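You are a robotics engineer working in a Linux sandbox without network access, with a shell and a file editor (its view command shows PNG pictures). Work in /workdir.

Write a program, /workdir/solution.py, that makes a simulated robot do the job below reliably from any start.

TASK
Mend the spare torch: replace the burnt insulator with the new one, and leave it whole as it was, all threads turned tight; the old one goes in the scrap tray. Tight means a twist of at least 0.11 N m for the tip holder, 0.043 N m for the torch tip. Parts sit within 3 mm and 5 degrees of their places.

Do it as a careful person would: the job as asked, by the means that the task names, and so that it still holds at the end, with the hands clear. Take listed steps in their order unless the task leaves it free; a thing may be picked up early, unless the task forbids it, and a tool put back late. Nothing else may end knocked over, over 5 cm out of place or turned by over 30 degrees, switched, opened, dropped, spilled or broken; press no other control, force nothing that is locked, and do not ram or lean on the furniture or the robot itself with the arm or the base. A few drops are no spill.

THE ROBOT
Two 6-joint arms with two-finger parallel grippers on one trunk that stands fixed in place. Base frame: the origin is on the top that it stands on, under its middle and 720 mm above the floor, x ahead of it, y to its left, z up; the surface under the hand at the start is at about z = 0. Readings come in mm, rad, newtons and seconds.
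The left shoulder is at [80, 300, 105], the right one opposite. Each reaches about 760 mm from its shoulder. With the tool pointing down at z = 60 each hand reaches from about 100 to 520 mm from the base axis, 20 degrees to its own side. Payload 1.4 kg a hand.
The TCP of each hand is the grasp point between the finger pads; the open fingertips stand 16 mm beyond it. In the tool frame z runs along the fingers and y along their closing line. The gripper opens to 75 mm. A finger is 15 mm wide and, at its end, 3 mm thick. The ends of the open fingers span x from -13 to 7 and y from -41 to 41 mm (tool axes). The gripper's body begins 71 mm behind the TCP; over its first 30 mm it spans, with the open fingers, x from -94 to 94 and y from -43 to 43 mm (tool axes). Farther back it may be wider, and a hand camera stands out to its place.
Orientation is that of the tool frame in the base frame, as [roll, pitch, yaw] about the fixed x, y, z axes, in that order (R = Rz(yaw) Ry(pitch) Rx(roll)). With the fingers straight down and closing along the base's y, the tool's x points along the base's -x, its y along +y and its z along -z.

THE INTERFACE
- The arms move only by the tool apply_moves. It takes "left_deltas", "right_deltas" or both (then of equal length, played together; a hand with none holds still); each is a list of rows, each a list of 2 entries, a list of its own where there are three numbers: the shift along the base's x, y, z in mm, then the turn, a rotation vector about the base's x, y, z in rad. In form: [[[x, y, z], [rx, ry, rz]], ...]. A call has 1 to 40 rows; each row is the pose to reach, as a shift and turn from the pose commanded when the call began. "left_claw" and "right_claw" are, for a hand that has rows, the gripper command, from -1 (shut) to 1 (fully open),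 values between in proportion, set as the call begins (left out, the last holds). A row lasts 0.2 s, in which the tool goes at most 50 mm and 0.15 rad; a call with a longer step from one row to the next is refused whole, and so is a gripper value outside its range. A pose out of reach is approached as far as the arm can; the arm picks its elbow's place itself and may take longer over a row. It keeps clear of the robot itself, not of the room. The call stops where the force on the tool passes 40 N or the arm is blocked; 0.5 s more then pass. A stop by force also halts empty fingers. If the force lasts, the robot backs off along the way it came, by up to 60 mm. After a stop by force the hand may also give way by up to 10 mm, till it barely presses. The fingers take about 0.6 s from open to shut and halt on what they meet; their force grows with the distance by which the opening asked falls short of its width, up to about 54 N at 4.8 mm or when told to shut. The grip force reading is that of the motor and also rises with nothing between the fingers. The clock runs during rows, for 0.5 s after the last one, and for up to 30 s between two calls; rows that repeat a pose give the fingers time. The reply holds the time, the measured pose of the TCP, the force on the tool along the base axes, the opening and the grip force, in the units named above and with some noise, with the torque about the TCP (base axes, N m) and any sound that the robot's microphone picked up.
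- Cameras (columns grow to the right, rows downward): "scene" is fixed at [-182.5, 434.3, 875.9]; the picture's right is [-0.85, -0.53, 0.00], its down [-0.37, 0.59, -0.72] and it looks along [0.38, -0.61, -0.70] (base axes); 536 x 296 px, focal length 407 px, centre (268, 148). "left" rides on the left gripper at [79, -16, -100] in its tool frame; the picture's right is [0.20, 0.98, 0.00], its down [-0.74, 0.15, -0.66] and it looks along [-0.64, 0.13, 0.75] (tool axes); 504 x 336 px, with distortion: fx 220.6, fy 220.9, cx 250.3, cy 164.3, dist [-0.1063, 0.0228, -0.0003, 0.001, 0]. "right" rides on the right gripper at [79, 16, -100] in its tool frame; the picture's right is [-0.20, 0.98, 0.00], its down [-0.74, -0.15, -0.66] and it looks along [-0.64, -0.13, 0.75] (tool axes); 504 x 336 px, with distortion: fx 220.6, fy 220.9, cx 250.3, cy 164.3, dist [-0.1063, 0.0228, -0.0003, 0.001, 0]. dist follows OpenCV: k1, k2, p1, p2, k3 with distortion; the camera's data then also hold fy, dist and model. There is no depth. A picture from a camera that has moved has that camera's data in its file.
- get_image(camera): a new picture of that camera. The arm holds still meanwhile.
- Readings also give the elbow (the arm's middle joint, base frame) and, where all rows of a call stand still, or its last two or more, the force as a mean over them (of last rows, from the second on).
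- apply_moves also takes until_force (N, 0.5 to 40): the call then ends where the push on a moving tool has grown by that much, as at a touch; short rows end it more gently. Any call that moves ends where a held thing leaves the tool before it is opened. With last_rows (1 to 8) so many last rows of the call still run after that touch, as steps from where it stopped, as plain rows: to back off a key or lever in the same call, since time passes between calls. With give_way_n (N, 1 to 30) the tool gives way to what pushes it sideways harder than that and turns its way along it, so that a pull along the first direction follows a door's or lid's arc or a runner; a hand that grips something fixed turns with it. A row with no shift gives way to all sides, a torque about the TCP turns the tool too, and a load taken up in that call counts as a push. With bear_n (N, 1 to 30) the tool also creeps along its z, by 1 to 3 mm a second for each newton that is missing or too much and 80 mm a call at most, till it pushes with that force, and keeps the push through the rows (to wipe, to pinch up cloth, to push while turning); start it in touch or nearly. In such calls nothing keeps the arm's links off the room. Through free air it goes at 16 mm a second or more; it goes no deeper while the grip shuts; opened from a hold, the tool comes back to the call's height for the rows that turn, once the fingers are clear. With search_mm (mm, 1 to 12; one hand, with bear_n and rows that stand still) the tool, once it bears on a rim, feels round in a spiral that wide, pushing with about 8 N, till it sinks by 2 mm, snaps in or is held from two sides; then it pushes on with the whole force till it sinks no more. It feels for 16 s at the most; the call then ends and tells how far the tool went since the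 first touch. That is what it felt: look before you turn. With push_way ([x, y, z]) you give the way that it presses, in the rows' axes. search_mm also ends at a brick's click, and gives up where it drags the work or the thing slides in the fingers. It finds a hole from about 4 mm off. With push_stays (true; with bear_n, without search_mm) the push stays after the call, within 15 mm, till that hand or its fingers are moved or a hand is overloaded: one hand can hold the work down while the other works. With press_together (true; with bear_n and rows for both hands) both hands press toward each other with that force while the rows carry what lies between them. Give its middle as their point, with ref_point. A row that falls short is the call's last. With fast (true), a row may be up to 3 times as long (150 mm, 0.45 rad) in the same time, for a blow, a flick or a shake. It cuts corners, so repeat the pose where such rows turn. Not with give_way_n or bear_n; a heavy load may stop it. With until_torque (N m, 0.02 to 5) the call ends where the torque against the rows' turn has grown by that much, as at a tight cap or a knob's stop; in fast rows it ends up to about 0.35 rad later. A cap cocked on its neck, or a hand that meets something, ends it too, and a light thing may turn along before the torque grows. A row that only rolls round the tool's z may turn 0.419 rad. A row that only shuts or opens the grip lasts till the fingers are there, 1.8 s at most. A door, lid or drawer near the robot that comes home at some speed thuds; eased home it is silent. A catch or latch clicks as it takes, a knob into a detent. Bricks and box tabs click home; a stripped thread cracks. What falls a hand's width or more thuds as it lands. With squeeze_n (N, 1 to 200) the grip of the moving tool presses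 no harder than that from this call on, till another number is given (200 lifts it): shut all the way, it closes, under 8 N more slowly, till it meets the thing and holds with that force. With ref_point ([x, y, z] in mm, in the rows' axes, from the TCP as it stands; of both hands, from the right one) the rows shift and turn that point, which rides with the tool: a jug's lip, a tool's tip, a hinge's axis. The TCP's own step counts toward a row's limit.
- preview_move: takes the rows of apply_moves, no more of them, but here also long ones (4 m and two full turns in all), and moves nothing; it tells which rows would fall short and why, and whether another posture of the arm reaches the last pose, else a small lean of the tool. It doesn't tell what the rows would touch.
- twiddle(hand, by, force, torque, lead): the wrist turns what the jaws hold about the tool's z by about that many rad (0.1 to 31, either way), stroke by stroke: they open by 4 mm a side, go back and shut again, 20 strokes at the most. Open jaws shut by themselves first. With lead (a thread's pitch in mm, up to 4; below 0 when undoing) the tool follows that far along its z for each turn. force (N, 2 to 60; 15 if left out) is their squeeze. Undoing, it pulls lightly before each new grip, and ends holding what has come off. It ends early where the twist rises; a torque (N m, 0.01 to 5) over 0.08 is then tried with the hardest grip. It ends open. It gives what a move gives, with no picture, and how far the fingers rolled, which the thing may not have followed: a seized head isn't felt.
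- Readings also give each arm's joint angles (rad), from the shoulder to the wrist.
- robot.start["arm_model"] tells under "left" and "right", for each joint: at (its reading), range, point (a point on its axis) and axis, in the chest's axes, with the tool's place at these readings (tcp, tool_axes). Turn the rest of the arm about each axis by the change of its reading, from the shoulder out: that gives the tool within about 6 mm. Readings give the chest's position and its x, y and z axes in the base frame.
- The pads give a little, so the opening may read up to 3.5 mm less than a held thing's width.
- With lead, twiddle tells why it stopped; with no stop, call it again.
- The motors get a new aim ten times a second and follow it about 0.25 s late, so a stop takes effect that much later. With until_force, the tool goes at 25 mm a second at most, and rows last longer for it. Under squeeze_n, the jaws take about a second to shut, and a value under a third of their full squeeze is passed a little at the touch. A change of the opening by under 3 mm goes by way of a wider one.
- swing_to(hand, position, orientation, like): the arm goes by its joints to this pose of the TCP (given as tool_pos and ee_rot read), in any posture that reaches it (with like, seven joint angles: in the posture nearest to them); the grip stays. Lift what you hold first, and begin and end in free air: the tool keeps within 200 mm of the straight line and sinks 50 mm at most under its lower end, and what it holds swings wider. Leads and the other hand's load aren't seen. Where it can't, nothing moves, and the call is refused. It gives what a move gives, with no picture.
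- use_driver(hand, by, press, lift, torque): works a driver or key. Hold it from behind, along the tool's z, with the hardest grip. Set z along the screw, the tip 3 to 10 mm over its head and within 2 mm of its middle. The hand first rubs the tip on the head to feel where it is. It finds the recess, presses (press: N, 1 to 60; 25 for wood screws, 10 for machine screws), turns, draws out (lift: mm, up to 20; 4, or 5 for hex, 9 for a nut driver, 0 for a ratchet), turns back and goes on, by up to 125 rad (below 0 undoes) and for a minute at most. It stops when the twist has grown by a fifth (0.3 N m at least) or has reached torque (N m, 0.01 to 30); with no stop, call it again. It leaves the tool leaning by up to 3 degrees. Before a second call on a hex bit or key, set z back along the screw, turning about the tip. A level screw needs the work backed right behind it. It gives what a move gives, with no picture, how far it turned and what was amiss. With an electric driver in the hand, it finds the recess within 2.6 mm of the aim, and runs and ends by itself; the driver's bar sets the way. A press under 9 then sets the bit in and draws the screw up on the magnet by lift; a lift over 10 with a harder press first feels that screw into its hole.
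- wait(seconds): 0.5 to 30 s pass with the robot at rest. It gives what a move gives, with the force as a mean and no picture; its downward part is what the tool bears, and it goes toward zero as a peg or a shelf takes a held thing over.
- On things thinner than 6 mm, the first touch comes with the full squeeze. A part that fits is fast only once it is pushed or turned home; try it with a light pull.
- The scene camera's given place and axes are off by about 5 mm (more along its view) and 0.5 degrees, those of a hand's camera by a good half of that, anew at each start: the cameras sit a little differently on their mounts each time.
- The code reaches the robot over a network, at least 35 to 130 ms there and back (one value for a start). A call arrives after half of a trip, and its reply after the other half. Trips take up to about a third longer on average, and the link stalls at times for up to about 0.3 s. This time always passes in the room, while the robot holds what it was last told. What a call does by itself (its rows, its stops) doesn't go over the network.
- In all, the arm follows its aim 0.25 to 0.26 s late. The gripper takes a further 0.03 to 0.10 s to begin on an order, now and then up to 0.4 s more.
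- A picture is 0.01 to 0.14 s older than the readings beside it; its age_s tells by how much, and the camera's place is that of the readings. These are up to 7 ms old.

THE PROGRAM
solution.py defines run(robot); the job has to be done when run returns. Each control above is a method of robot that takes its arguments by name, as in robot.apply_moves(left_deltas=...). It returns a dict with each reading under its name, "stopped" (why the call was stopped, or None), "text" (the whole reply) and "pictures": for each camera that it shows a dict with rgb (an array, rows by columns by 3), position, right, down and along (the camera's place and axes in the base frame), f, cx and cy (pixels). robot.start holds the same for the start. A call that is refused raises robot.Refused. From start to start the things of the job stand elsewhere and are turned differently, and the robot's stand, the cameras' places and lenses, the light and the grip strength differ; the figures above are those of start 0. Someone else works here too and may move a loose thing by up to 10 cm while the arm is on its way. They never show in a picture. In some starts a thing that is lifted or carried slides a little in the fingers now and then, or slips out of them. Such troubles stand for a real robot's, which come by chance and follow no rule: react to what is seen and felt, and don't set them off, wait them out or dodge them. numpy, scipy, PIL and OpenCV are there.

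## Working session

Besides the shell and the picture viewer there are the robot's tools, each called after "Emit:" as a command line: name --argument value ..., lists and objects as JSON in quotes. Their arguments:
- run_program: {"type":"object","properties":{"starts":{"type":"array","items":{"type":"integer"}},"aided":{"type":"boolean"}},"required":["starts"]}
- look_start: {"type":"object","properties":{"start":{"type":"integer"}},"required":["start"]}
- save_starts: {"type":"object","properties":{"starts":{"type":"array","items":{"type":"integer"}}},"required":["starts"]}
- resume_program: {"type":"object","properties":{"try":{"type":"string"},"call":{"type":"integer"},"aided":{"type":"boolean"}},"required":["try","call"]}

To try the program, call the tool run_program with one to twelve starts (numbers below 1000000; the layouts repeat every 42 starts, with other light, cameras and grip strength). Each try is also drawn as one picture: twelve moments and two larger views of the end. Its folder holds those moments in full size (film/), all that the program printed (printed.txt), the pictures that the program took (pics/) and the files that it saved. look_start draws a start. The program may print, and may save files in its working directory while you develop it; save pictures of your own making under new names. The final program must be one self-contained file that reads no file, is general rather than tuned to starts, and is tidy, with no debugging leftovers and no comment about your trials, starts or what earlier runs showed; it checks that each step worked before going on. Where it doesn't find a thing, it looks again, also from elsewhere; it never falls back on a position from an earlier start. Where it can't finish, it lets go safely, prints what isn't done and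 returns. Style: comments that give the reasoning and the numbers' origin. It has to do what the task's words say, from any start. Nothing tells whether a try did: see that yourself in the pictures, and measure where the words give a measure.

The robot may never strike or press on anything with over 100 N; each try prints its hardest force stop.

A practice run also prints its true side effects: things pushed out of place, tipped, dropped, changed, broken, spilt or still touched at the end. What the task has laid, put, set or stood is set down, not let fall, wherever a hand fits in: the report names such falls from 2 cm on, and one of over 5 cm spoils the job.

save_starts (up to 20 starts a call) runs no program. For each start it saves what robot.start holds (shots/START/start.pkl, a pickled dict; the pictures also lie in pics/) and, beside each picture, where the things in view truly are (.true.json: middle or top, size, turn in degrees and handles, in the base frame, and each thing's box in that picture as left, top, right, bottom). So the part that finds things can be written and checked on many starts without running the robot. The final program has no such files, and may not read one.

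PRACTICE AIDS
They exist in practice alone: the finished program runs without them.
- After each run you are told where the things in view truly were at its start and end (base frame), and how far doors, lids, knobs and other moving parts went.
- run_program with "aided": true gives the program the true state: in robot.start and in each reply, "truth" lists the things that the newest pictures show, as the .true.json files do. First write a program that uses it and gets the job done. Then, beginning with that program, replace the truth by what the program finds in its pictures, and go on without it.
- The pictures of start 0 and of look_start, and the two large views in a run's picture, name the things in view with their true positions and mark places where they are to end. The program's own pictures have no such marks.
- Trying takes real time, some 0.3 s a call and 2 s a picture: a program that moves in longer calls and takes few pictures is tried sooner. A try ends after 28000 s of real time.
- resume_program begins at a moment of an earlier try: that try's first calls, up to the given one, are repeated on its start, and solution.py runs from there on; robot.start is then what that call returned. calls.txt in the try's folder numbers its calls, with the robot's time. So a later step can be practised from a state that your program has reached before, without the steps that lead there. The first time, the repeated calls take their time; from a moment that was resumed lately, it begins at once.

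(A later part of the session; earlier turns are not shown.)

```bash
cd /workdir && cat src/d_hand.py src/z_dev.py
```

```text
# --------------------------------------------------------------------------------------- moving

NEARBY = 300.0      # from within this distance the camera tells more than the arm's readings do


class Chain:
    """Kinematics of one arm, as its motors read it."""

    SCALE = np.array([1, 1, 1, 200, 200, 200.0])        # a turn counts like a 200 mm lever

    def __init__(self, start, side):
        model, chest = start['arm_model'][side], np.array(start['chest position'])
        self.used = [i for i, axis in enumerate(model['axis']) if np.any(axis)]
        self.at = np.array(model['at'])[self.used]
        self.low, self.high = np.array(model['range'])[self.used].T
        self.points = np.array(model['point'])[self.used] + chest
        self.axes = np.array(model['axis'])[self.used]
        self.axes /= norm(self.axes, axis=1)[:, None]
        self.tool = pose(model['tcp'] + chest,
                         Rotation.from_matrix(np.transpose(model['tool_axes'])).as_matrix())

    def linkage(self, joints):
        """The tool's pose and its Jacobian."""
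        link, points, axes = np.eye(4), [], []
        for rotation, point, axis in zip(turn(self.axes * (joints - self.at)[:, None]),
                                         self.points, self.axes):
            points.append(carry(link, point))
            axes.append(link[:3, :3] @ axis)
            link = link @ pose(point - rotation @ point, rotation)
        tool = link @ self.tool
        return tool, np.c_[np.cross(axes, tool[:3, 3] - points), axes].T

    def forward(self, joints):
        return self.linkage(joints)[0]

    def inverse(self, target, joints):
        """Joint angles for a pose, found from these on; None if there are none."""
        for _ in range(25):
            tool, slopes = self.linkage(joints)
            error, slopes = gap(tool, target) * self.SCALE, slopes * self.SCALE[:, None]
            if np.abs(error).max() < 0.01:
                return joints
            step = np.linalg.solve(slopes.T @ slopes + np.eye(6), slopes.T @ error)
            joints = joints + step * min(1, 0.5 / np.abs(step).max())
        return None


class Hand:
    """One arm with its gripper and camera.  Its poses are true ones, as far as they are known."""

    # Expected errors of the readings: six joint offsets, then shift and turn of the arm's foot.
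    # The foot's are wide, since the torch's first sighting defines the frame that is worked in.
    ERROR_SPREAD = np.array([.02, .015, .015, .04, .04, .06, 20, 20, 4, .012, .012, .06])
    PLAY = np.array([0.8, 0.8, 0.6, 0.004, 0.004, 0.004])       # what the gears' backlash adds
    STIFFNESS = np.array([80, 80, 80, 10, 10, 10.0])            # N m/rad; 0.7 N/mm at the tool

    def __init__(self, robot, side):
        self.robot, self.side, self.chain = robot, side, Chain(robot.start, side)
        self.shoulder = self.chain.points[0] * [1, 1, 0]
        self.inward = -np.sign(self.shoulder[1])
        self.read(robot.start)
        self.command = self.joints.copy()
        self.friction = np.ones(6)      # as a multiple of the usual
        self.errors, self.remainder, self.sightings = np.zeros(12), np.zeros(6), {}
        self.nearest_sighting = np.inf
        picture = robot.start['pictures'][side]
        axes = Rotation.from_matrix(np.c_[picture['right'], picture['down'], picture['along']])
        self.mount = inv(self.chain.forward(self.joints)) @ pose(picture['position'],
                                                                 axes.as_matrix())
        self.part = None
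        self.hold = self.first_hold = None      # the part's pose in the tool: now, and as gripped
        self.ajar = FULLY_OPEN                  # the opening last asked for
        self.awake = False

    def read(self, reply):
        def value(name):
            return np.array(reply[f'{self.side}_{name}'], float)

        # The tool's pose is given more finely than the joint angles, so they are refined from it.
        tool = pose(value('tool_pos'), Rotation.from_euler('xyz', value('ee_rot')).as_matrix())
        rough = value('joint angles')[self.chain.used]
        fine = self.chain.inverse(tool, rough)
        self.joints = rough if fine is None else fine
        self.opening, self.reply = float(value('opening')), reply

    # Where the hand truly is.

    def foot(self):
        rotation = turn(self.errors[9:])
        return pose(self.errors[6:9] + self.shoulder - rotation @ self.shoulder, rotation)

    def pose_at(self, joints):
        return nudged(self.foot() @ self.chain.forward(joints + self.errors[:6]), self.remainder)

    @property
    def pose(self):
        return self.pose_at(self.joints)

    def sighted(self, true_pose, distance):
        """Learn from a pose that the camera measured: fit the arm's errors to all such poses.

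        From farther than 230 mm, the camera's own error outgrows the arm's play.
        """
        spread = self.PLAY * max(distance / 230, 1) ** 2
        self.sightings[tuple(np.round(self.joints / 0.25))] = self.joints, true_pose, spread
        self.nearest_sighting = min(self.nearest_sighting, distance)
        self.remainder = np.zeros(6)
        for _ in range(2):
            rows, misses = [np.diag(1 / self.ERROR_SPREAD)], [-self.errors / self.ERROR_SPREAD]
            foot = self.foot()
            for joints, seen, spread in self.sightings.values():
                tool, slopes = self.chain.linkage(joints + self.errors[:6])
                tool = foot @ tool
                by_foot = np.eye(6)
                by_foot[:3, 3:] = np.cross(np.eye(3), tool[:3, 3] - self.shoulder).T
                rows.append(np.c_[np.kron(np.eye(2), foot[:3, :3]) @ slopes, by_foot]
                            / spread[:, None])
                misses.append(gap(tool, seen) / spread)
            self.errors = self.errors + np.linalg.lstsq(np.vstack(rows), np.concatenate(misses),
                                                        rcond=None)[0]
        if distance < NEARBY:
            self.remainder = gap(self.pose, true_pose)

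    def look(self):
        picture = self.robot.get_image(camera=self.side)['pictures'][self.side]
        return View(picture, self.pose, self.mount, self.opening)

    # What it can reach.

    def bearing(self, point):
        return np.arctan2(point[1] - self.shoulder[1], point[0] - self.shoulder[0])

    def joints_for(self, target, margin=0.03):
        """Joint angles that put the tool at a pose, or None if that is out of reach."""
        target = inv(self.foot()) @ nudged(target, -self.remainder)
        bearing, outward = self.bearing(target[:3, 3]), (carry(target, WRIST) - self.shoulder)[:2]
        nearest = np.clip(-self.shoulder[:2] @ outward / (outward @ outward), 0, 1)
        if norm(self.shoulder[:2] + nearest * outward) < 75:    # the forearm would meet the trunk
            return None
        guess = np.array([self.inward * bearing, 0.4, 1.3, 1.2, np.pi / 2,     # the arms are mirrored
                          self.inward * wrapped(bearing - yaw_of(target))])
        joints = self.chain.inverse(target, guess)
        if joints is None:
            return None
        joints = joints - self.errors[:6]
        inside = (joints > self.chain.low + margin) & (joints < self.chain.high - margin)
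        return joints if inside.all() else None

    def joints_near(self, target):
        """As joints_for, but the fingers may lean outward, which lets the arm reach higher."""
        outward = turn(self.bearing(target[:3, 3]) * UP)[:, 0]
        for lean in np.arange(0, 0.9, 0.04):
            joints = self.joints_for(nudged(target, np.r_[0, 0, 0, lean * np.cross(outward, UP)]))
            if joints is not None:
                return joints
        raise Trouble(f'the {self.side} hand cannot reach {target[:3, 3].round()}')

    def may_go(self, target):
        """Close to the trunk, ask the robot: it keeps clear of itself, but goes by its readings.

        The way asked for swings in from ahead and on by 7 mm, for the corrections still to come.
        """
        joints, swing = self.joints_near(target), np.eye(6)[0]
        if norm(self.chain.forward(joints)[:2, 3]) > 95:
            return True
        path = [*np.linspace(self.command, joints - 0.4 * swing, 10), joints + 0.025 * swing]
        return 'fall short' not in self.robot.preview_move(**self.rows(path))['text']

    def line(self, start, end, stride=8.0):
        """Joint angles along a straight line, leaving out its start."""
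        step = gap(start, end)
        count = int(max(norm(step[:3]) / stride, norm(step[3:]) / 0.08)) + 1
        return [self.joints_near(nudged(start, step * (i + 1) / count)) for i in range(count)]

    # Moves.

    def rows(self, commands):
        start = self.chain.forward(self.command)
        steps = [gap(start, self.chain.forward(joints)) for joints in commands]
        return {f'{self.side}_deltas': [[step[:3].tolist(), step[3:].tolist()] for step in steps]}

    def send(self, commands, **options):
        """Command these joint angles in turn.  Returns why the robot stopped early, or None."""
        fine, last = [], self.command
        for joints in commands:
            step = gap(self.chain.forward(last), self.chain.forward(joints))
            count = int(max(norm(step[:3]) / 40, norm(step[3:]) / 0.13)) + 1    # a row's limits
            fine += [last + (joints - last) * (i + 1) / count for i in range(count)]
            last = joints
        for first in range(0, len(fine), 40):
            batch = fine[first:first + 40]
            try:
                self.read(self.robot.apply_moves(**self.rows(batch), **options))
            except self.robot.Refused as refusal:
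                raise Trouble(f'a move was refused ({refusal})') from refusal
            short = 'out of reach' if 'out of reach' in self.reply['text'] else None
            if short or self.reply['stopped']:
                note('  STOPPED', extra(self.reply))  #DEV
                self.command = self.joints.copy()       # the robot has taken up where it stands
                return short or self.reply['stopped']
            self.command = batch[-1]
        return None

    def lag(self, joints):
        """How far friction keeps each joint behind its command; the shoulder's grows with its load."""
        shoulder = max(0.014 + 0.015 * joints[1], 0.007)
        return self.friction * [0.0052, shoulder, 0.0155, 0.0117, 0.0095, 0.008]

    def follow(self, path, free=True, **options):
        """Take the joints along a path, commanding each one ahead by what its friction holds back.

        The wrist needs three rows of rest to arrive.  After a free move, where nothing but friction
        holds the joints back, the place they got to tells a little about it and about their sag.
        """
        commands, way, anchor = [], np.zeros(6), self.joints
        for joints in path:
            moved = np.abs(joints - anchor) > 0.0015
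            way, anchor = np.where(moved, np.sign(joints - anchor), way), np.where(moved, joints,
                                                                                   anchor)
            commands.append(np.clip(joints + way * self.lag(joints), self.chain.low + 0.005,
                                    self.chain.high - 0.005))
        stopped = self.send(commands + commands[-1:] * 3, **options)
        if stopped and not ('until_torque' in options and 'torque' in stopped):
            raise Trouble(f'the {self.side} hand was stopped ({stopped})')
        if free and not self.touches():
            short = np.clip(path[-1] - self.joints, -0.01, 0.01) * np.abs(way)
            self.command = self.command - 0.15 * short
            self.friction += 0.03 * way * short / self.lag(self.joints)
        return stopped

    def go(self, target, within=1.5, tries=3):
        """Go straight to a pose through free air, correcting until the readings say it is there."""
        for _ in range(tries):
            error = gap(self.pose, target)
            if norm(error[:3]) < within and norm(error[3:]) < 0.01 * within + 0.004:
                break
            self.follow(self.line(self.pose, target))
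            print('      go', error.round(1)[:3], '->', (gap(self.pose, target) * [1, 1, 1, 57, 57, 57]).round(1), 'touch' * self.touches())  #DEV
            if self.touches():
                break

    def press(self, force):
        """Bear down so much harder.

        Each joint is commanded ahead by its own share of the load.  Just aiming deeper would tilt
        the wrist, and with it the part.
        """
        ahead = -force * self.chain.linkage(self.joints)[1][2] / 1000 / self.STIFFNESS
        self.send([self.command + ahead * min(i / 6, 1) for i in range(1, 10)])

    def relax(self):
        """Command the pose that the arm has, so that it presses on nothing."""
        self.send([self.joints.copy()])

    def touches(self):
        """Whether the hand rests on something; in free air it reads 2 N at most."""
        return self.reply[f'{self.side}_contact_force'][2] > 3.5

    def grips(self, part):
        """Whether the fingers stand as wide as a part; the pads give by up to 3.5 mm."""
        return -4 < self.opening - part.width < 2

    def open_to(self, opening):
        self.ajar = opening
        self.send([self.command] * 2, **{f'{self.side}_claw': 2 * opening / FULLY_OPEN - 1})

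    def shut(self, squeeze):
        self.send([self.command] * 5, squeeze_n=squeeze, **{f'{self.side}_claw': -1})




# ---- development harness
import pickle, traceback, os, json, copy, time
np.set_printoptions(linewidth=200, precision=2, suppress=True)
DEV = None
_print = print
def print(*a, **k):
    if DEV is not None and getattr(DEV, '_r', None):
        with open('notes.txt', 'a') as f: _print(*a, file=f)
        if not str(a[0]).startswith(('Trouble', 'Not done', 'The torch', 'Traceback')) and 'heard: thud' not in str(a) and 'SLID' not in str(a): return
    _print(*a, **k)
def note(*a):
    print(f'[{len(DEV.log):4d}]', *[f'{x:.2f}' if isinstance(x, (float, np.floating)) else (np.array(x) if isinstance(x, tuple) else x) for x in a], flush=True)
def extra(r):
    return [l for l in r['text'].split('\n') if not l.startswith(('left_', 'right_', 'chest', 'clock', 'truth')) and 'allow a turn' not in l]
def pack(r):
    r = dict(r)
    if r.get('pictures'):
        r['pictures'] = {k: {**p, 'rgb': cv2.imencode('.png', np.asarray(p['rgb']))[1]} for k, p in r['pictures'].items()}
    return r
def unpack(r):
    r = dict(r)
    if r.get('pictures'):
        r['pictures'] = {k: {**p, 'rgb': cv2.imdecode(p['rgb'], 1)} for k, p in r['pictures'].items()}
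    return r
class EndOfLog(BaseException): pass
def checkpoint(job, index, name):
    note('STEP', index, name, 'cpu', time.process_time())
    parts = list(job.bench.parts)
    hands = [{k: (parts.index(v) if isinstance(v, Part) else v) for k, v in h.__dict__.items() if k not in ('robot', 'chain', 'reply')} for h in job.hands]
    DEV.states[index] = copy.deepcopy(dict(call=len(DEV.log), hands=hands, hand=job.hands.index(job.hand), parts=[{k: getattr(p, k) for k in ('place',)} for p in parts],
        bench={k: v for k, v in job.bench.__dict__.items() if k not in ('parts', 'cells')}))
def resume(job):
    if DEV.step is None: return 0
    s = copy.deepcopy(DEV.states[DEV.step])
    for h, d in zip(job.hands, s['hands']):
        h.__dict__.update(d); h.__dict__.pop('lag', 0); h.part = None if h.part is None else job.bench.parts[h.part]
    job.hand = job.hands[s['hand']]
    for p, d in zip(job.bench.parts, s['parts']): p.__dict__.update(d)
    job.bench.__dict__.update(s['bench'])
    return DEV.step
class Dev:
    """replay = (folder, step, calls): state from that step's checkpoint, logged replies up to that call, then the robot"""
    def __init__(s, robot, replay=None):
        s._r = robot; s.log = []; s.old = []; s.states = {}; s.step = None
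        s.Refused = robot.Refused if robot else type('Refused', (Exception,), {})
        if replay:
            start, old, s.states = pickle.load(open(f'/workdir/{replay[0]}/log.pkl', 'rb'))
            s.step = replay[1]; first = s.states[s.step]['call']
            s.start, s.old, s.log = unpack(start), old[:max(replay[2], first)], old[:first]
        else: s.start = robot.start
    def __getattr__(s, n):
        def g(**k):
            if len(s.log) < len(s.old):
                name, _, r = s.old[len(s.log)]
                if name != n: raise EndOfLog(f'replay differs at {len(s.log)}: {name} / {n}')
                r = unpack(r)
            elif s._r is None: raise EndOfLog('end of log')
            else: r = getattr(s._r, n)(**k)
            s.log.append((n, k, pack(r)))
            if n == 'get_image' and r.get('truth'):
                print('         truth', '; '.join(f"{t['name']} {t['centre']}" + (f" tilt {t['tilt']}" if t.get('tilt') else '') for t in r['truth'] if 'centre' in t and t['name'] not in ('leaflet',)))
            if 'heard' in r.get('text', ''): print(f'[{len(s.log):4d}]', [l for l in extra(r) if 'heard' in l])
            return r
        return g
_run = run
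def run(robot, replay=None):
    global DEV
    DEV = Dev(robot, replay or REPLAY)
    try: _run(DEV)
    except EndOfLog as e: print(e)
    except Exception: print(traceback.format_exc())
    finally:
        if robot: pickle.dump((pack(DEV.start), DEV.log, DEV.states), open('log.pkl', 'wb'))
```

```bash
cd /workdir && sed -n 1,400p src/f_job.py
```

```text
# -------------------------------------------------------------------------------------- the job

Plan = namedtuple('Plan', 'score hand hold yaw')

ATTEMPTS = 7                # at each step
YAW_STEP = 0.13
LEANS = np.arange(0, 0.61, 0.1)
SAG = 2.0                   # so much too low a part reads while the hand bears on it
SPARE_OPENING = 16.0        # the fingers pass a part 8 mm off on either side


def level(place, height=0.0):
    """A pose set upright at a height."""
    return pose([*place[:2, 3], height]) @ spin(np.arctan2(place[1, 0], place[0, 0]))


def lying(place):
    return place[2, 2] < 0.5


def laid(part, point, heading):
    """Pose of a part that lies with its middle over a point and its top toward a heading."""
    return (pose(point + part.radius * UP) @ spin(heading) @ pose(rotation=turn([0, np.pi / 2, 0]))
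            @ pose(-part.height / 2 * UP))


def dip(lean):
    """How far the fingertip's lower corner is below the pinch."""
    return 6 * (np.cos(lean) + abs(np.sin(lean)))


def hold_at(point, lean):
    """A part's pose in the tool frame, when the fingers pinch a point of it and lean from its axis."""
    axes = pointing_down(0, lean)
    return inv(pose(point - axes @ PINCH_POINT, axes))


def lean_of(hold):
    return np.arctan2(-hold[0, 2], -hold[2, 2])


def holding(part, lean):
    """The hold on a standing part."""
    return hold_at((part.pinch + dip(lean) - dip(0)) * UP, lean)


def holding_across(part, lean, way):
    """The hold on a lying part whose top points away from the camera (way 1) or to it (way -1)."""
    over = max(dip(lean) + 3.5 - part.radius, 0)
    return hold_at(np.array([-way * over, 0, part.pinch_lying]), lean + way * np.pi / 2)


def upending(part):
    """The hand leans as far as the bench lets it, to have most of a quarter turn left the other way."""
    return holding_across(part, -0.5, 1)


def upright_holds(part, leans=LEANS):
    """Holds on a standing part, each with its cost."""
    return [(12 * abs(lean), holding(part, lean)) for lean in leans]


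def lying_holds(part):
    """The same for a lying one.  With all but the first it can only be laid somewhere else.

    Near the torch the hand may have to come askew, or rolled about the part: the pads square it up.
    """
    holds, middle = [(0, upending(part))], pose(part.pinch_lying * UP)
    for skew, roll, lean, way in product((0, 0.4, -0.4), (0, 0.3, -0.3),
                                         (0, 0.2, -0.2, 0.4, -0.4, 0.6), (1, -1)):
        aslant = middle @ pose(rotation=turn([skew, 0, 0])) @ spin(roll) @ inv(middle)
        holds.append((8 + 12 * (abs(lean) + abs(skew) + 2 * abs(roll)),
                      holding_across(part, lean, way) @ inv(aslant)))
    return holds


def righted(part, hold):
    """The pose in the tool that an upended part has once it is let go.

    The camera would meet the bench before a short part is quite upright.  Set on its rim, such a
    part tips the rest of the way by itself: 0.3 rad or so, where 0.47 would topple the holder.
    """
    rim = pose([part.radius, 0, 0])
    for tilt in np.arange(0, 0.5, 0.02):
        upright = hold @ rim @ pose(rotation=turn([0, -tilt, 0])) @ inv(rim)
        if carry(inv(upright), HEEL)[2] > 14:
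            break
    return upright


def tool_for(place, yaw, hold):
    """The tool pose that has a held part at a place, turned about its axis by a yaw."""
    return (place if lying(place) else pose(place[:3, 3])) @ spin(yaw) @ inv(hold)


def middle_of(part, place):
    return carry(place, part.height / 2 * UP)


def best_of(fits):
    return max([NO_FIT, *fits], key=lambda fit: fit.share)


class Job:
    # Bearing and roll of the hand for each picture of a sweep over the bench.  The rolled ones put
    # the camera far to the side, to see behind things.
    SWEEPS = (((-0.5, 0), (0.05, 0), (0.0, 1.0), (0.6, 0), (1.45, -0.9), (1.15, 0)),
              ((0.85, 0), (0.5, 0.9), (0.3, 0), (1.0, -0.8), (1.45, 0)))

    def __init__(self, robot):
        self.hands = Hand(robot, 'right'), Hand(robot, 'left')
        self.hand = self.hands[0]       # the one at work; the other is stowed
        self.nozzle, self.holder, self.diffuser, self.burnt, self.new = parts = torch_parts()
        self.tip = torch_tip()
        self.bench = Bench(parts, [hand.shoulder for hand in self.hands])
        self.mishaps = []               # poses of the hand at which something went wrong

    # Looking.

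    def hidden(self, view):
        """What of the hand and its load is in the camera's way."""
        hand = self.hand
        load = [carry(view.tool @ hand.hold, hand.part.corners)] if hand.part else []
        return view.fingers() + load

    def calibrate_camera(self):
        """The camera sits some mm off its given place: find where, from the fingertips in sight."""
        view, shape = self.hand.look(), gripper_shape(self.hand.opening)
        offsets = grid(1.5, 9, 9, 9) @ view.camera[:3, :3].T
        rough = view.search(shape, [view.tool], offsets, [])
        fit = view.fit(shape, rough, rough, [5, 5, 5, 0, 0, 0], [], (3, 2, 2, 1.5, 1.5, 1.5))
        note('mount', (inv(fit.pose) @ view.camera)[:3, 3], fit.share, fit.count)  #DEV
        if fit.share > 0.7:
            self.hand.mount = inv(fit.pose) @ view.camera
        return fit.share > 0.7

    def find_plate(self, view, hidden):
        """Fit of the torch's base plate anywhere in a picture."""
        shape = TORCH_BASE + [(lathe((15, 50), (15, 138)), NO_EDGE)]
        best = NO_FIT
        for height in (0, 15, -15):     # 3 degrees of error in the camera's tilt make so much
            for middle in view.patches(view.colours[GREEN], height + 8, 3000, 25000):
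                turns = [pose(middle + height * UP) @ spin(yaw)
                         for yaw in np.arange(0, np.pi, np.pi / 24)]
                rough = view.search(shape, turns, grid(3, 33, 33), hidden)
                fit = view.fit(shape, rough, rough, [8, 8, 8, .07, .07, .07], hidden,
                               (8, 6, 5, 4, 3, 2, 2, 1.5, 1.5))
                note('  plate?', middle, fit.pose[:3, 3], fit.share, fit.count)  #DEV
                # Fitted so freely, the plate must be in sight for the most part and, from nearby,
                # met all round.  The leaflet's pictures of it have fewer than 150 points.
                distance = norm(view.camera[:3, 3] - fit.pose[:3, 3])
                if fit.count > max(150, 45000 / distance) and fit.share > max(
                        best.share + 0.05, 0.92 * (distance < NEARBY)):
                    best = fit
            if best.share > 0.9:
                break
        if best.count and self.bench.torch is not None and (
                best.pose[:3, 0] @ self.bench.torch[:3, 0] < 0):    # it looks alike both ways
            return best._replace(pose=best.pose @ spin(np.pi))
        return best

    def observe(self, carve=True):
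        """Take a picture, and learn from it where the hand is and what room there is."""
        hand, bench = self.hand, self.bench
        view = hand.look()
        hidden, fit = self.hidden(view), NO_FIT
        if hand.sightings:
            hidden += bench.bodies()
            fit = view.fit(TORCH_BASE, bench.torch, pose(view.tool[:3, 3]),
                           [2, 2, 2, .012, .012, .012], hidden)
        if not hand.sightings or fit.count > 120 and fit.share < 0.85:
            fit = best_of([fit, self.find_plate(view, hidden)])
        # A right fit meets 95 % of the outline, or 70 % from afar, where the bolt heads blur.
        view.anchored = fit.count > 120 and fit.share > (0.8 if fit.count > 250 else 0.65)
        if view.anchored:
            if bench.torch is None:
                bench.torch = level(fit.pose)
                for part in self.nozzle, self.holder, self.diffuser, self.burnt:
                    part.place = bench.seat(part.seat)
            before = view.tool  #DEV
            view.tool = bench.torch @ inv(fit.pose) @ view.tool
            hand.sighted(view.tool, norm(view.camera[:3, 3] - bench.torch[:3, 3]))
            note('  seen', gap(before, view.tool) * [1, 1, 1, 57, 57, 57], fit.share, fit.count, 'at', view.tool[:3, 3] - bench.torch[:3, 3])  #DEV
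        else:  #DEV
            note('  seen no plate', fit.share, fit.count)  #DEV
        if carve:
            bench.carve(view)
        return view

    def spot_tray(self, view):
        hidden = self.hidden(view) + self.bench.bodies()
        for middle in view.patches(view.colours[YELLOW], 14, 2500, 40000):
            turns = [pose(middle) @ spin(yaw) for yaw in np.arange(0, np.pi, np.pi / 18)]
            rough = view.search(TRAY, turns, grid(4, 44, 44), hidden)
            fit = view.fit(TRAY, rough, rough, [6, 6, 2, 0, 0, .15], hidden, (6, 4, 3, 2.5, 2.5))
            note('tray?', fit.pose[:3, 3] - self.bench.torch[:3, 3], fit.share, fit.count)  #DEV
            if fit.share > 0.5 and fit.count > 50:
                self.bench.tray = level(fit.pose)
                self.bench.forget(carry(self.bench.tray, TRAY[0][0]))
                return True
        return False

    def spot_trunk(self, view):
        hidden = self.hidden(view) + self.bench.bodies()
        rough = view.search(TRUNK_FOOT, [pose()], grid(2, 30, 30), hidden)
        fit = view.fit(TRUNK_FOOT, rough, rough, [3, 3, 0, 0, 0, 0], hidden)
        note('trunk?', fit.pose[:3, 3], fit.share, fit.count)  #DEV
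        if fit.share > 0.85 and fit.count > 60:
            self.bench.trunk = fit.pose

    def in_front(self, view, part, point):
        """All that may hide a part at a point."""
        bench, eye = self.bench, view.camera[:2, 3]
        things = bench.bodies(but=part) + [carry(bench.torch, piece) for piece in (CLAMP, COLLAR)]
        return self.hidden(view) + [
            corners for corners in things if corners[:, 2].max() > point[2] + 2
            and norm(corners.mean(0)[:2] - eye) < norm(point[:2] - eye)]

    def ground(self, view):
        """Mask of what a part may rest on: the bench, the torch's plate and the tray."""
        bench, ground = self.bench, view.bench
        for place, corners, colour in (bench.torch, PLATE, GREEN), (bench.tray, TRAY[0][0], YELLOW):
            if place is not None:
                ground = ground | view.colours[colour] & ~view.open_sight([carry(place, corners)])
        return ground

    def match(self, view, part, places, reach):
        """Fit of a part that stands or lies within reach of one of these poses."""
        hidden = self.in_front(view, part, places[0][:3, 3])
        rough = view.search(part.shape, places, grid(1.5, reach, reach), hidden)
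        fit = view.fit(part.shape, rough, pose(middle_of(part, rough)),
                       [3, 3, 0, 0, 0, 0.1 * lying(rough)], hidden, (3, 2, 1.5, 1.5))
        note('  match', part.name, 'lying' * int(lying(rough)), middle_of(part, fit.pose) - self.bench.torch[:3, 3], fit.share, fit.count)  #DEV
        return fit if fit.count >= 15 else fit._replace(share=0.0)

    def settle(self, part, fit, least):
        """Take a fit for a part's place, if so great a share of its outline was met."""
        if fit.share >= least:
            part.place = fit.pose
            self.bench.forget(carry(part.place, part.corners))
        return fit.share >= least

    def near_place(self, view, part, reach):
        """Fit of a part near the place that it is believed to have."""
        middle = pose(middle_of(part, part.place))
        turns = np.arange(-0.3, 0.35, 0.15) if lying(part.place) else [0]
        return self.match(view, part, [middle @ spin(angle) @ inv(middle) @ part.place
                                       for angle in turns], reach)

    def strangers(self, view, part):
        """Mask of all in a picture that is neither ground nor a known thing."""
        bench = self.bench
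        trunk = carry(bench.trunk, lathe((55, 0), (55, 45), TRUNK[1]))
        known = self.hidden(view) + bench.bodies(but=part) + [trunk]
        known += [carry(bench.torch, piece) for piece in (*BOLTS, COLLAR)]
        ground = self.ground(view) | view.colours[GREEN]
        return cv2.morphologyEx((view.open_sight(known) & ~ground).astype(np.uint8), cv2.MORPH_OPEN,
                                np.ones((3, 3), np.uint8))

    def spot(self, view, part, postures=('standing', 'lying')):
        """Fits of a part to each patch in a picture that could be it."""
        mask = view.colours[RED] if part is self.new else self.strangers(view, part)
        area, eye, found = 2 * part.radius * part.height, view.camera[:3, 3], []
        for middle in view.patches(mask, 0, 0.25 * area, 8 * area):
            fits = []
            for posture in postures:
                # The patch was measured on the bench: go back up the ray to the part's middle.
                height = part.radius if posture == 'lying' else part.height / 2
                floor = self.bench.floor(middle + (eye - middle) * (height + 6) / eye[2])
                point = middle + (eye - middle) * (floor + height) / eye[2] - height * UP
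                places = [laid(part, point, heading) for heading in np.arange(24) * np.pi / 12]
                fits.append(self.match(view, part, places if posture == 'lying' else [pose(point)],
                                       8 + part.height / 5))
            found.append(best_of(fits))
        return [fit for fit in found if fit.share > 0.4 and self.on_ground(view, part, fit.pose)]

    def on_ground(self, view, part, place):
        """Ground shows round a real part, but not round the leaflet's pictures of it."""
        points, normals, _ = view.outline(part.shape[:1], place)
        return view.sample(self.ground(view), view.project(points) + 4 * normals).mean() > 0.3

    def fit_on_torch(self, view, part, lowest, highest):
        """Fit of a part on the torch, with its foot between two heights."""
        hidden, middle = self.hidden(view), self.bench.seat((lowest + highest) / 2)
        rough = view.search(part.shape, [middle], grid(1, 0, 0, (highest - lowest) / 2), hidden)
        fit = view.fit(part.shape, rough, rough, [.4, .4, 3, 0, 0, 0], hidden, (3, 2, 1.5, 1.5))
        note('  on torch', part.name, fit.pose[:3, 3] - self.bench.torch[:3, 3], fit.share, fit.count)  #DEV
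        return fit

    def fit_near_seat(self, view, part):
        return self.fit_on_torch(view, part, part.seat - 2, part.seat + 10)

    def height_on_torch(self, view, part):
        return self.fit_near_seat(view, part).pose[2, 3]

    def lookout(self, bearing, roll=0.0):
        """Hold the hand high and close to its shoulder, its camera looking out over the bench.

        Angles count toward the other arm.  So near the shoulder the hand is clear of everything.
        """
        hand = self.hand
        bearing, roll = hand.inward * bearing, hand.inward * roll
        place = hand.shoulder + turn(bearing * UP) @ [150, 0, 190]
        hand.follow([hand.joints_near(pose(place, pointing_down(bearing + roll)))])

    def draw_in(self):
        """Bring the hand back to its shoulder, over whatever is in the way."""
        hand = self.hand
        bearing = np.clip(hand.bearing(hand.pose[:3, 3]), -1.2, 1.2)
        home = pose(hand.shoulder + turn(bearing * UP) @ [150, 0, 160], pointing_down(bearing))
        if hand.sightings:
            try:
                self.travel(home)
            except Trouble:     # boxed in: it came from above, so there is room that way
                with suppress(Trouble):
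                    while hand.pose[2, 3] < 180:
                        hand.follow(hand.line(hand.pose, raised(hand.pose, 20)))
        self.lookout(hand.inward * bearing)

    def stow(self):
        self.draw_in()
        self.lookout(-0.6)

    def sweep(self, lookouts):
        """Pictures of the bench.  They are placed last, when the arm's errors are best known."""
        hand, views = self.hand, []
        for bearing, roll in lookouts:
            self.lookout(bearing, roll)
            views.append((self.observe(carve=False), hand.joints))
        if not hand.sightings:
            return []
        for view, joints in views:
            if view.anchored:
                self.spot_trunk(view)
            else:
                view.tool = hand.pose_at(joints)
            self.bench.carve(view)
        self.bench.forget(carry(self.bench.torch, PLATE))
        return [view for view, _ in views[::-1]]

    def use(self, hand):
        """Change hands.  At its first use a hand learns its camera's place."""
        if hand is not self.hand:
            self.stow()
            self.hand = hand
        if not hand.awake:
            for bearing in (-0.6, -1.0, -0.2, 0.4):
                self.lookout(bearing)
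                hand.awake = self.calibrate_camera()
                if hand.awake:
                    return
            raise Trouble(f'the {hand.side} camera does not show the fingertips')

    def look_round(self):
        """Sweeps from ever more places, with both hands, for as long as they are asked for."""
        for hand, lookouts in product(sorted(self.hands, key=lambda hand: hand is not self.hand),
                                      self.SWEEPS):
            self.use(hand)
            self.draw_in()
            hand.open_to(FULLY_OPEN)
            yield self.sweep(lookouts)

    def viewpoints(self, part, point):
        """Hands and poses for a close look at a point, each from a new side with nothing between."""
        eyes, nearest = [], self.nearest_hand(pose(point))
        for hand in nearest, *set(self.hands) - {nearest}:
            room = Room(self.bench.relief(hand, [part]))
            for lean, height in product((0, 0.3, 0.6, -0.3), (70, 110, 150)):
                place, hold = pose(point * [1, 1, 0] + height * UP), holding(part, lean)
                for _, yaw in sorted(self.yaws(hand, part, hold, place, room), reverse=True):
                    tool = tool_for(place, yaw, hold)
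                    eye = (tool @ hand.mount)[:3, 3]
                    if room.shows(point, eye) and all(norm(eye - other) > 70 for other in eyes):
                        eyes.append(eye)
                        yield hand, tool

    def inspect(self, part, point):
        """Look for a part from close above a point, where it shows how it stands or lies."""
        for hand, tool in islice(self.viewpoints(part, point), 2):
            self.get_ready(hand)
            hand.open_to(part.width + SPARE_OPENING)
            with suppress(Trouble):
                self.travel(tool)
            fit = best_of(fit for fit in self.spot(self.observe(), part) if fit.count > 45
                          and norm((middle_of(part, fit.pose) - point)[:2]) < 50)
            if self.settle(part, fit, 0.55):
                return True
        return False

    def seek_on_torch(self, part, least):
        """See whether a part is on the torch: at its seat, or caught on an edge above it."""
        self.get_ready(self.nearest_hand(self.bench.torch))
        self.hand.open_to(FULLY_OPEN)
        view = self.visit_torch()
        fits = [self.fit_on_torch(view, part, rim - 1, rim + 1) for rim in part.rims]
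        fits = [fit for fit in fits if fit.share > 0.6] + [self.fit_near_seat(view, part)]
        if fits[0].share >= least:
            part.place = self.bench.seat(fits[0].pose[2, 3])

    def find(self, part):
```

```bash
cd /workdir && sed -n 400,760p src/f_job.py
```

```text
    def find(self, part):
        """Look for a lost part: from where the hand is, then from all round, then on the torch."""
        def likelihood(fit):    # most likely it is where the bench used to be bare
            return fit.share + 0.4 * self.bench.was_bare(middle_of(part, fit.pose))

        note('FIND', part.name)  #DEV
        bench = self.bench
        ruled_out = [(shoulder, 112) for shoulder in bench.shoulders]       # the arms' foot plates
        for views in chain([[self.observe()]], self.look_round()):
            fits = [fit for view in views for fit in self.spot(view, part)]
            for fit in sorted(fits, key=likelihood, reverse=True)[:8]:
                point = middle_of(part, fit.pose)
                if likelihood(fit) > 0.85 and all(norm(point - at) > by for at, by in ruled_out):
                    ruled_out.append((point, 25))
                    if self.inspect(part, point):
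                        return
        if not any(bench.on_torch(outer.place) for outer in bench.parts[:bench.parts.index(part)]):
            self.seek_on_torch(part, 0.5)
        if part.place is None:
            raise Trouble(f'the {part.name} was not found')

    def find_tray(self):
        if not any(self.spot_tray(view) for views in self.look_round() for view in views):
            raise Trouble('the scrap tray was not found')

    def survey(self):
        """Find the torch, the tray and the new insulator."""
        for self.hand in self.hands[::-1]:
            self.hand.open_to(0)        # shut, it is 25 mm narrower on the side of the leaflet
            self.stow()
            self.hand.open_to(FULLY_OPEN)
        for views in self.look_round():
            for view in views:
                if self.bench.tray is None:
                    self.spot_tray(view)
                if self.new.place is None:
                    self.settle(self.new, best_of(self.spot(view, self.new, ['standing'])), 0.55)
            if self.bench.tray is not None and self.new.place is not None:
                return
        raise Trouble('the torch, the scrap tray or the new insulator was not found')

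    def check_hold(self, view):
        """Make sure that the part is still in the fingers, and see how it sits in them."""
        hand, part = self.hand, self.hand.part
        if not hand.grips(part):
            raise Trouble(f'the {part.name} slipped out of the fingers')
        if hand.first_hold is None:
            return
        # It can only turn a little about the pads' closing line, and slide while it fills them.
        hidden, about = view.fingers(back_to=0), view.tool @ pose(PINCH_POINT)
        place = view.tool @ hand.first_hold
        fit = view.fit(part.shape, place, about, [1, 0, .7, 0, .015, 0], hidden)
        tilted = [about @ pose(rotation=turn([0, tilt, 0])) @ inv(about) @ place
                  for tilt in (0, 0.05, -0.05)]
        slides = grid(1, 7, 0, 40)
        pinches = carry(inv(hand.first_hold), PINCH_POINT)[2] - slides[:, 2]
        slides = slides[(pinches > 2) & (pinches < part.shape[0][0][:, 2].max() + 4)]
        rough = view.search(part.shape, tilted, slides @ place[:3, :3].T, hidden)
        slid = view.fit(part.shape, rough, about, [2, 0, 2, 0, .02, 0], hidden, (3, 2, 1.5, 1.5))
        note('  held', part.name, gap(hand.first_hold, inv(view.tool) @ fit.pose)[[0, 2, 4]] * [1, 1, 57], fit.share, fit.count, '| slid', gap(hand.first_hold, inv(view.tool) @ slid.pose)[[0, 2, 4]] * [1, 1, 57], slid.share, slid.count, 'opening', hand.opening)  #DEV
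        if slid.share > max(fit.share + 0.15, 0.6):
            note('  SLID')  #DEV
            hand.hold = hand.first_hold = inv(view.tool) @ slid.pose
        elif fit.share > 0.5:
            hand.hold = inv(view.tool) @ fit.pose

    # Planning.

    def nearest_hand(self, place):
        """The right hand, unless the left one is clearly nearer."""
        right, left = (norm(place[:3, 3] - hand.shoulder) for hand in self.hands)
        return self.hands[int(left < right - 60)]

    def room(self, hand, part, place):
        """The room for handling a part at a place.  What it sits on there is not in the way."""
        bench, without = self.bench, [part]
        if bench.on_torch(place):
            without += ['stem'] + [other for other in bench.parts if bench.on_torch(other.place)]
        return Room(bench.relief(hand, without))

    def rise(self, part, place):
        """How far a part must go straight up from a place to come clear."""
        if not self.bench.on_torch(place):
            return 30.0
        top = self.holder.seat + self.holder.height if part is self.nozzle else STEM_TOP
        return max(top + 4 - place[2, 3], 0)

    def yaws(self, hand, part, hold, place, room):
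        """Yaws at which a hand can have a part at a place and rise from it, with their merit."""
        points, found = gripper_points(part.width + SPARE_OPENING, hand.mount), []
        bearing, rise = hand.bearing(place[:3, 3]), self.rise(part, place)
        # A lying part leaves no choice: the fingers come from above.
        for yaw in ([np.pi * (lean_of(hold) < 0)] if lying(place)
                    else bearing + YAW_STEP * np.arange(-17, 18)):
            low = tool_for(place, yaw, hold)
            clearance = min(room.clearance(carry(raised(low, height), points))
                            for height in (0, rise / 2, rise))
            if clearance and all(hand.joints_for(raised(low, height), 0.05) is not None
                                 for height in (0, rise)) and hand.may_go(low):
                failures = sum(norm(step[:2]) < 30 and norm(step[3:]) < 0.4
                               for step in (gap(low, mishap) for mishap in self.mishaps))
                blind = not room.shows(carry(low, PINCH_POINT), (low @ hand.mount)[:3, 3])
                twist = abs(wrapped(yaw_of(low) - bearing))
                found.append((clearance - 3 * twist - 8 * (failures + blind), yaw))
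        return found

    def plan(self, part, hands, holds, goals=()):
        """The best way to take a part so that it can also be put at the goals; None if there is none.

        Merit is mm of clearance, less something for a twisted or leaning wrist, for a change of
        hands and for a pose that has gone wrong before.
        """
        best = None
        for hand in hands:
            ends = [(place, self.room(hand, part, place)) for place in (part.place, *goals)]
            for cost, hold in holds:
                cost += 12 * (hand is not self.hands[0])
                if best and best.score >= max(Room.MARGINS) - cost:
                    continue
                choices = [self.yaws(hand, part, hold, *end) for end in ends]
                if all(choices):
                    score = min(max(choice)[0] for choice in choices) - cost
                    if not best or score > best.score:
                        best = Plan(score, hand, hold, max(choices[0])[1])
        note('plan', part.name, best and (best.hand.side, round(best.score, 1), 'lean', round(lean_of(best.hold), 2), 'swing', round(wrapped(yaw_of(tool_for(part.place, best.yaw, best.hold)) - best.hand.bearing(part.place[:3, 3])), 2)).__repr__())  #DEV
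        return best

    def stroke(self, part):
        """The least and the greatest yaw for turning a part on the torch.

        They are whole sixths of a turn apart, so that each new grip meets the hexagon's flats.
        """
        place = self.bench.seat(part.seat)
        free = [yaw for _, yaw in self.yaws(self.hand, part, holding(part, 0), place,
                                            self.room(self.hand, part, place))]
        run = max(np.split(free, np.flatnonzero(np.diff(free) > 1.5 * YAW_STEP) + 1), key=len)
        sixths = min((len(run) - 1) * YAW_STEP // (np.pi / 3), 4)
        if sixths < 1:
            raise Trouble(f'there is no room to turn the {part.name}')
        note('stroke', sixths * 60, run.mean() - self.hand.bearing(place[:3, 3]))  #DEV
        return run.mean() - sixths * np.pi / 6, run.mean() + sixths * np.pi / 6

    def bare_spots(self, part, hands):
        """Points on the bench in easy reach of these hands and well away from all else, best first."""
        bench = self.bench
        relief = bench.relief(self.hand, without=[part])
        to_any, to_tall = (Bench.CELL * cv2.distanceTransform((relief <= height).astype(np.uint8),
                                                              cv2.DIST_L2, 5) for height in (0, 35))
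        to_parts = np.min([bench.distance(corners.mean(0)) for corners in bench.bodies(but=part)], 0)
        spacing = 120 if part is self.nozzle else 75    # the hand's body passes over the others
        score = (np.minimum(to_any, 50) + np.minimum(to_tall, 105) + np.minimum(to_parts, spacing)
                 - 0.3 * bench.distance(bench.torch[:3, 3]))
        score[(to_any < 30) | (bench.cells[..., 0] < 60)] = -np.inf     # behind, the trunk is between
        for hand in hands:      # nearer, the camera meets the arm; farther, the hand cannot rise
            radius = bench.distance(hand.shoulder)
            score -= 0.8 * np.maximum(radius - 330, 0) + np.maximum(240 - radius, 0)
            score[(radius < 205) | (radius > 420)] = -np.inf
        while score.max() > -np.inf:
            point = np.r_[bench.cells[np.unravel_index(score.argmax(), score.shape)], 0]
            score[bench.distance(point) < 30] = -np.inf
            yield point

    def park(self, takers=()):
        """Put the held part on the bench, so that these hands can take it again.

        Held across, it is stood upright if the hand can lean that far, else laid down ready for it.
        """
        hand, part = self.hand, self.hand.part
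        lay = not -0.5 < lean_of(hand.hold) < 1.12
        if not lay and lean_of(hand.hold) > 0.9:
            hand.hold, hand.first_hold = righted(part, hand.hold), None
        needs = [(hand, hand.hold)] + ([(hand, upending(part))] if lay else
                                       [(taker, holding(part, 0)) for taker in takers])
        rooms = {user: Room(self.bench.relief(user, [part])) for user, _ in needs}
        best = -np.inf, None
        for point in islice(self.bare_spots(part, rooms), 25):
            for place in ([laid(part, point, heading) for heading in np.arange(12) * np.pi / 6]
                          if lay else [pose(point)]):
                merit = min(max(self.yaws(user, part, hold, place, rooms[user]), default=[-np.inf])[0]
                            for user, hold in needs)
                if merit > best[0] + 2:
                    best = merit, place
            if best[0] > 9:
                break
        if best[1] is None:
            raise Trouble(f'there is no room to put the {part.name} down')
        note('park', part.name, best[1][:2, 3], best[0], lay)  #DEV
        self.set_down(best[1])

    # Handling.

    def crossing(self, ends, radius, berth):
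        """Joint angles from one pose to another, drawn in to a radius from the shoulder between.

        The way keeps a berth ahead of the robot's trunk.
        """
        hand, halves = self.hand, []
        for end in ends:
            ahead = pose([max(berth - end[0, 3], 0), 0, 0]) @ end
            outward = (ahead[:3, 3] - hand.shoulder) * [1, 1, 0]
            halves.append([end, ahead, pose(-outward * max(1 - radius / norm(outward), 0)) @ ahead])
        corners = [hand.joints_near(corner) for corner in halves[0] + halves[1][::-1]]
        path = corners[:1]
        for first, last in zip(corners, corners[1:]):
            count = int(np.ceil(np.abs(last - first).max() / 0.06))
            path += [first + (last - first) * (i + 1) / count for i in range(count)]
        return path

    def route(self, target):
        """Joint angles up, across and down to a pose, as low and as directly as there is room for."""
        hand = self.hand
        here, points = hand.pose, gripper_points(hand.opening, hand.mount)
        if hand.part:
            points = np.vstack([points, carry(hand.hold, hand.part.corners[::4])])
        # Keep over the tallest loose part everywhere, since someone may have moved it.
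        room = Room(np.maximum(self.bench.relief(hand), self.nozzle.height))
        best = -np.inf, None, None
        heights = np.r_[0, np.arange(min(here[2, 3], target[2, 3]) + 10, 235, 15)]
        for berth, radius, height in product((0, 170), (np.inf, 400, 340, 280, 220, 160), heights):
            ends = [raised(end, max(height - end[2, 3], 0)) for end in (here, target)]
            try:
                across = self.crossing(ends, radius, berth)
            except Trouble:
                continue
            # After a mishap the hand may start nearer to something than it ever would go.
            clear = [room.clearance(carry(hand.pose_at(joints), points)) for joints in across]
            rest = np.trim_zeros(clear, 'f')
            score = min(rest) - 3 * (len(clear) - len(rest)) if rest and min(rest) else -np.inf
            if score > best[0]:
                best = score, ends, across
            if score >= 9:
                break
        score, ends, across = best
        if score < -15:
            return None
        note('travel', target[:3, 3] - self.bench.torch[:3, 3], 'clear', score, 'at', ends[0][2, 3], ends[1][2, 3], len(across))  #DEV
        up = hand.line(here, ends[0], 20) + across[:1] * 2
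        return up + across + across[-1:] * 2 + hand.line(ends[1], target, 20)

    def travel(self, *targets):
        """Go to the first of these poses that there is a way to."""
        path = next(filter(None, map(self.route, targets)), None)
        if not path:
            raise Trouble(f'the {self.hand.side} hand has no free way to {targets[0][:3, 3].round()}')
        self.hand.follow(path)

    def hover(self, part, low):
        """The pose over a grip at which the fingertips are above all that stands there."""
        floor = STEM_TOP if self.bench.on_torch(part.place) else 30
        return raised(low, max(carry(part.place, part.corners)[:, 2].max(), floor) + 28 - low[2, 3])

    def line_up(self, part, yaw, hold):
        """Bring the open fingers round a part, looking again until they are right."""
        hand = self.hand
        on_bench = not self.bench.on_torch(part.place)
        for attempt, slack in enumerate((1, 1, 1, 1.5, 2)):
            if on_bench and hand.touches():     # resting fingertips do not slide
                hand.go(raised(tool_for(part.place, yaw, hold), 6), tries=1)
            hand.go(tool_for(part.place, yaw, hold))
            view = self.observe()
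            if on_bench:
                fit = self.near_place(view, part, 6)
                if not self.settle(part, fit, 0.5) and fit.count > 60 and fit.share < 0.2:
                    part.place = None       # where it was is in plain sight, and it is not there
                    break
            error = gap(hand.pose, tool_for(part.place, yaw, hold))
            note('  off by', error * [1, 1, 1, 57, 57, 57])  #DEV
            # A fingertip on the plate holds the hand up and aside; it slides off as the fingers shut.
            held_up = np.clip(-error[2], 0, 5) if attempt and on_bench else 0
            if (norm(error[:2]) < 2 * slack + 0.6 * held_up and abs(error[2] + held_up) < 1.5 * slack
                    and norm(error[3:5]) < 0.02 * slack):
                return view
        raise Trouble(f'the fingers could not be set round the {part.name}')

    def reach_round(self, part, yaw, hold):
        """Go over a part, make sure that it is still there, and lower the open fingers round it."""
        hand, planned = self.hand, part.place
        hand.open_to(part.width + SPARE_OPENING)
        self.travel(self.hover(part, tool_for(planned, yaw, hold)))
        view = self.observe()
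        if not self.bench.on_torch(planned):
            if not self.settle(part, self.near_place(view, part, 15), 0.45):
                part.place = None
            if part.place is None or norm(gap(planned, part.place)[:2]) > 10:
                raise Trouble(f'the {part.name} is not where it was')
        low = tool_for(part.place, yaw, hold)
        hand.go(self.hover(part, low), within=3, tries=1)
        # Away from the torch the hand's height can be 7 mm off: there the fingertips feel for it.
        spare = (carry(low, gripper_points(0, hand.mount))[:, 2].min()
                 - carry(part.place, part.corners)[:, 2].min())
        if spare < 8 and norm(gap(self.bench.torch, low)[:2]) > 100:
            hand.go(raised(low, 10), tries=1)
            higher = min(self.touch_down(raised(low, -spare)) - SAG, 7)     # they do not sag
            sight = view.camera[:3, 3] - middle_of(part, part.place)
            part.place = pose(sight * higher / sight[2]) @ part.place
            note('  floor', planned[2, 3], '->', part.place[2, 3])  #DEV
        return self.line_up(part, yaw, hold)

    def pinch(self, part, yaw):
        """Shut the fingers on a part.  Returns its pose in the tool frame."""
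        hand = self.hand
        hand.shut(part.squeeze)
        hand.relax()
        note('  shut', hand.opening, hand.reply[hand.side + '_grasp_force'])  #DEV
        if not hand.grips(part):
            part.place = None
            raise Trouble(f'the fingers did not get hold of the {part.name}')
        # The pads centre the part between them.
        hold = inv(hand.pose) @ tool_for(part.place, yaw, np.eye(4))
        return pose(hold[:3, 3] * [1, 0, 1], pointing_down(0, lean_of(hold)).T)

    def lift(self, part, hold):
        """Raise a pinched part clear of where it stood."""
        hand = self.hand
        clear = part.place[2, 3] + self.rise(part, part.place) + 4
        hand.part, hand.hold, hand.first_hold, part.place = part, hold, hold, None
        hand.follow(hand.line(hand.pose, raised(hand.pose, clear - self.foot()[2]), 5))
        self.check_hold(self.observe())

    def foot(self):
        """Where the foot of the held part is."""
        return (self.hand.pose @ self.hand.hold)[:3, 3]

    def get_ready(self, hand):
        """Change to a hand, and have it learn from the torch where it truly is."""
        self.use(hand)
        if not hand.sightings and not any(self.sweep(lookouts) for lookouts in self.SWEEPS):
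            raise Trouble(f'the {hand.side} camera does not show the torch')

    def visit_torch(self):
        """Look at the torch from nearby, in two steps, from whichever side there is room on."""
        over = self.bench.seat(STEM_TOP + 40)[:3, 3]
        yaws = self.hand.bearing(over) + np.array([0, 0.4, -0.4, 0.8, -0.8, 1.2, -1.2])
        for short in 120, 40:
            self.travel(*(pose(over - turn(yaw * UP) @ [short, 0, 0], pointing_down(yaw))
                          for yaw in yaws))
            view = self.observe()
        return view

    def take(self, part, plan):
        note('TAKE', part.name)  #DEV
        self.get_ready(plan.hand)
        if self.hand.nearest_sighting > NEARBY and not self.bench.on_torch(part.place):
            with suppress(Trouble):     # it is worth a detour, but the hand can do without
                self.visit_torch()
        self.reach_round(part, plan.yaw, plan.hold)
        self.lift(part, self.pinch(part, plan.yaw))

    def shift(self, part, takers):
        """Move a part to a better spot on the bench.  Returns whether there was a way to."""
        fallen = lying(part.place)
        plan = self.plan(part, self.hands, lying_holds(part) if fallen
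                         else upright_holds(part, np.arange(-0.5, 0.75, 0.1)))
        if plan:
            self.take(part, plan)
            self.park(() if fallen else takers)
        return plan is not None

    def fetch(self, part, hands, goals=(), leans=LEANS):
        """Take a part, held so that it can be put at the goals.
```

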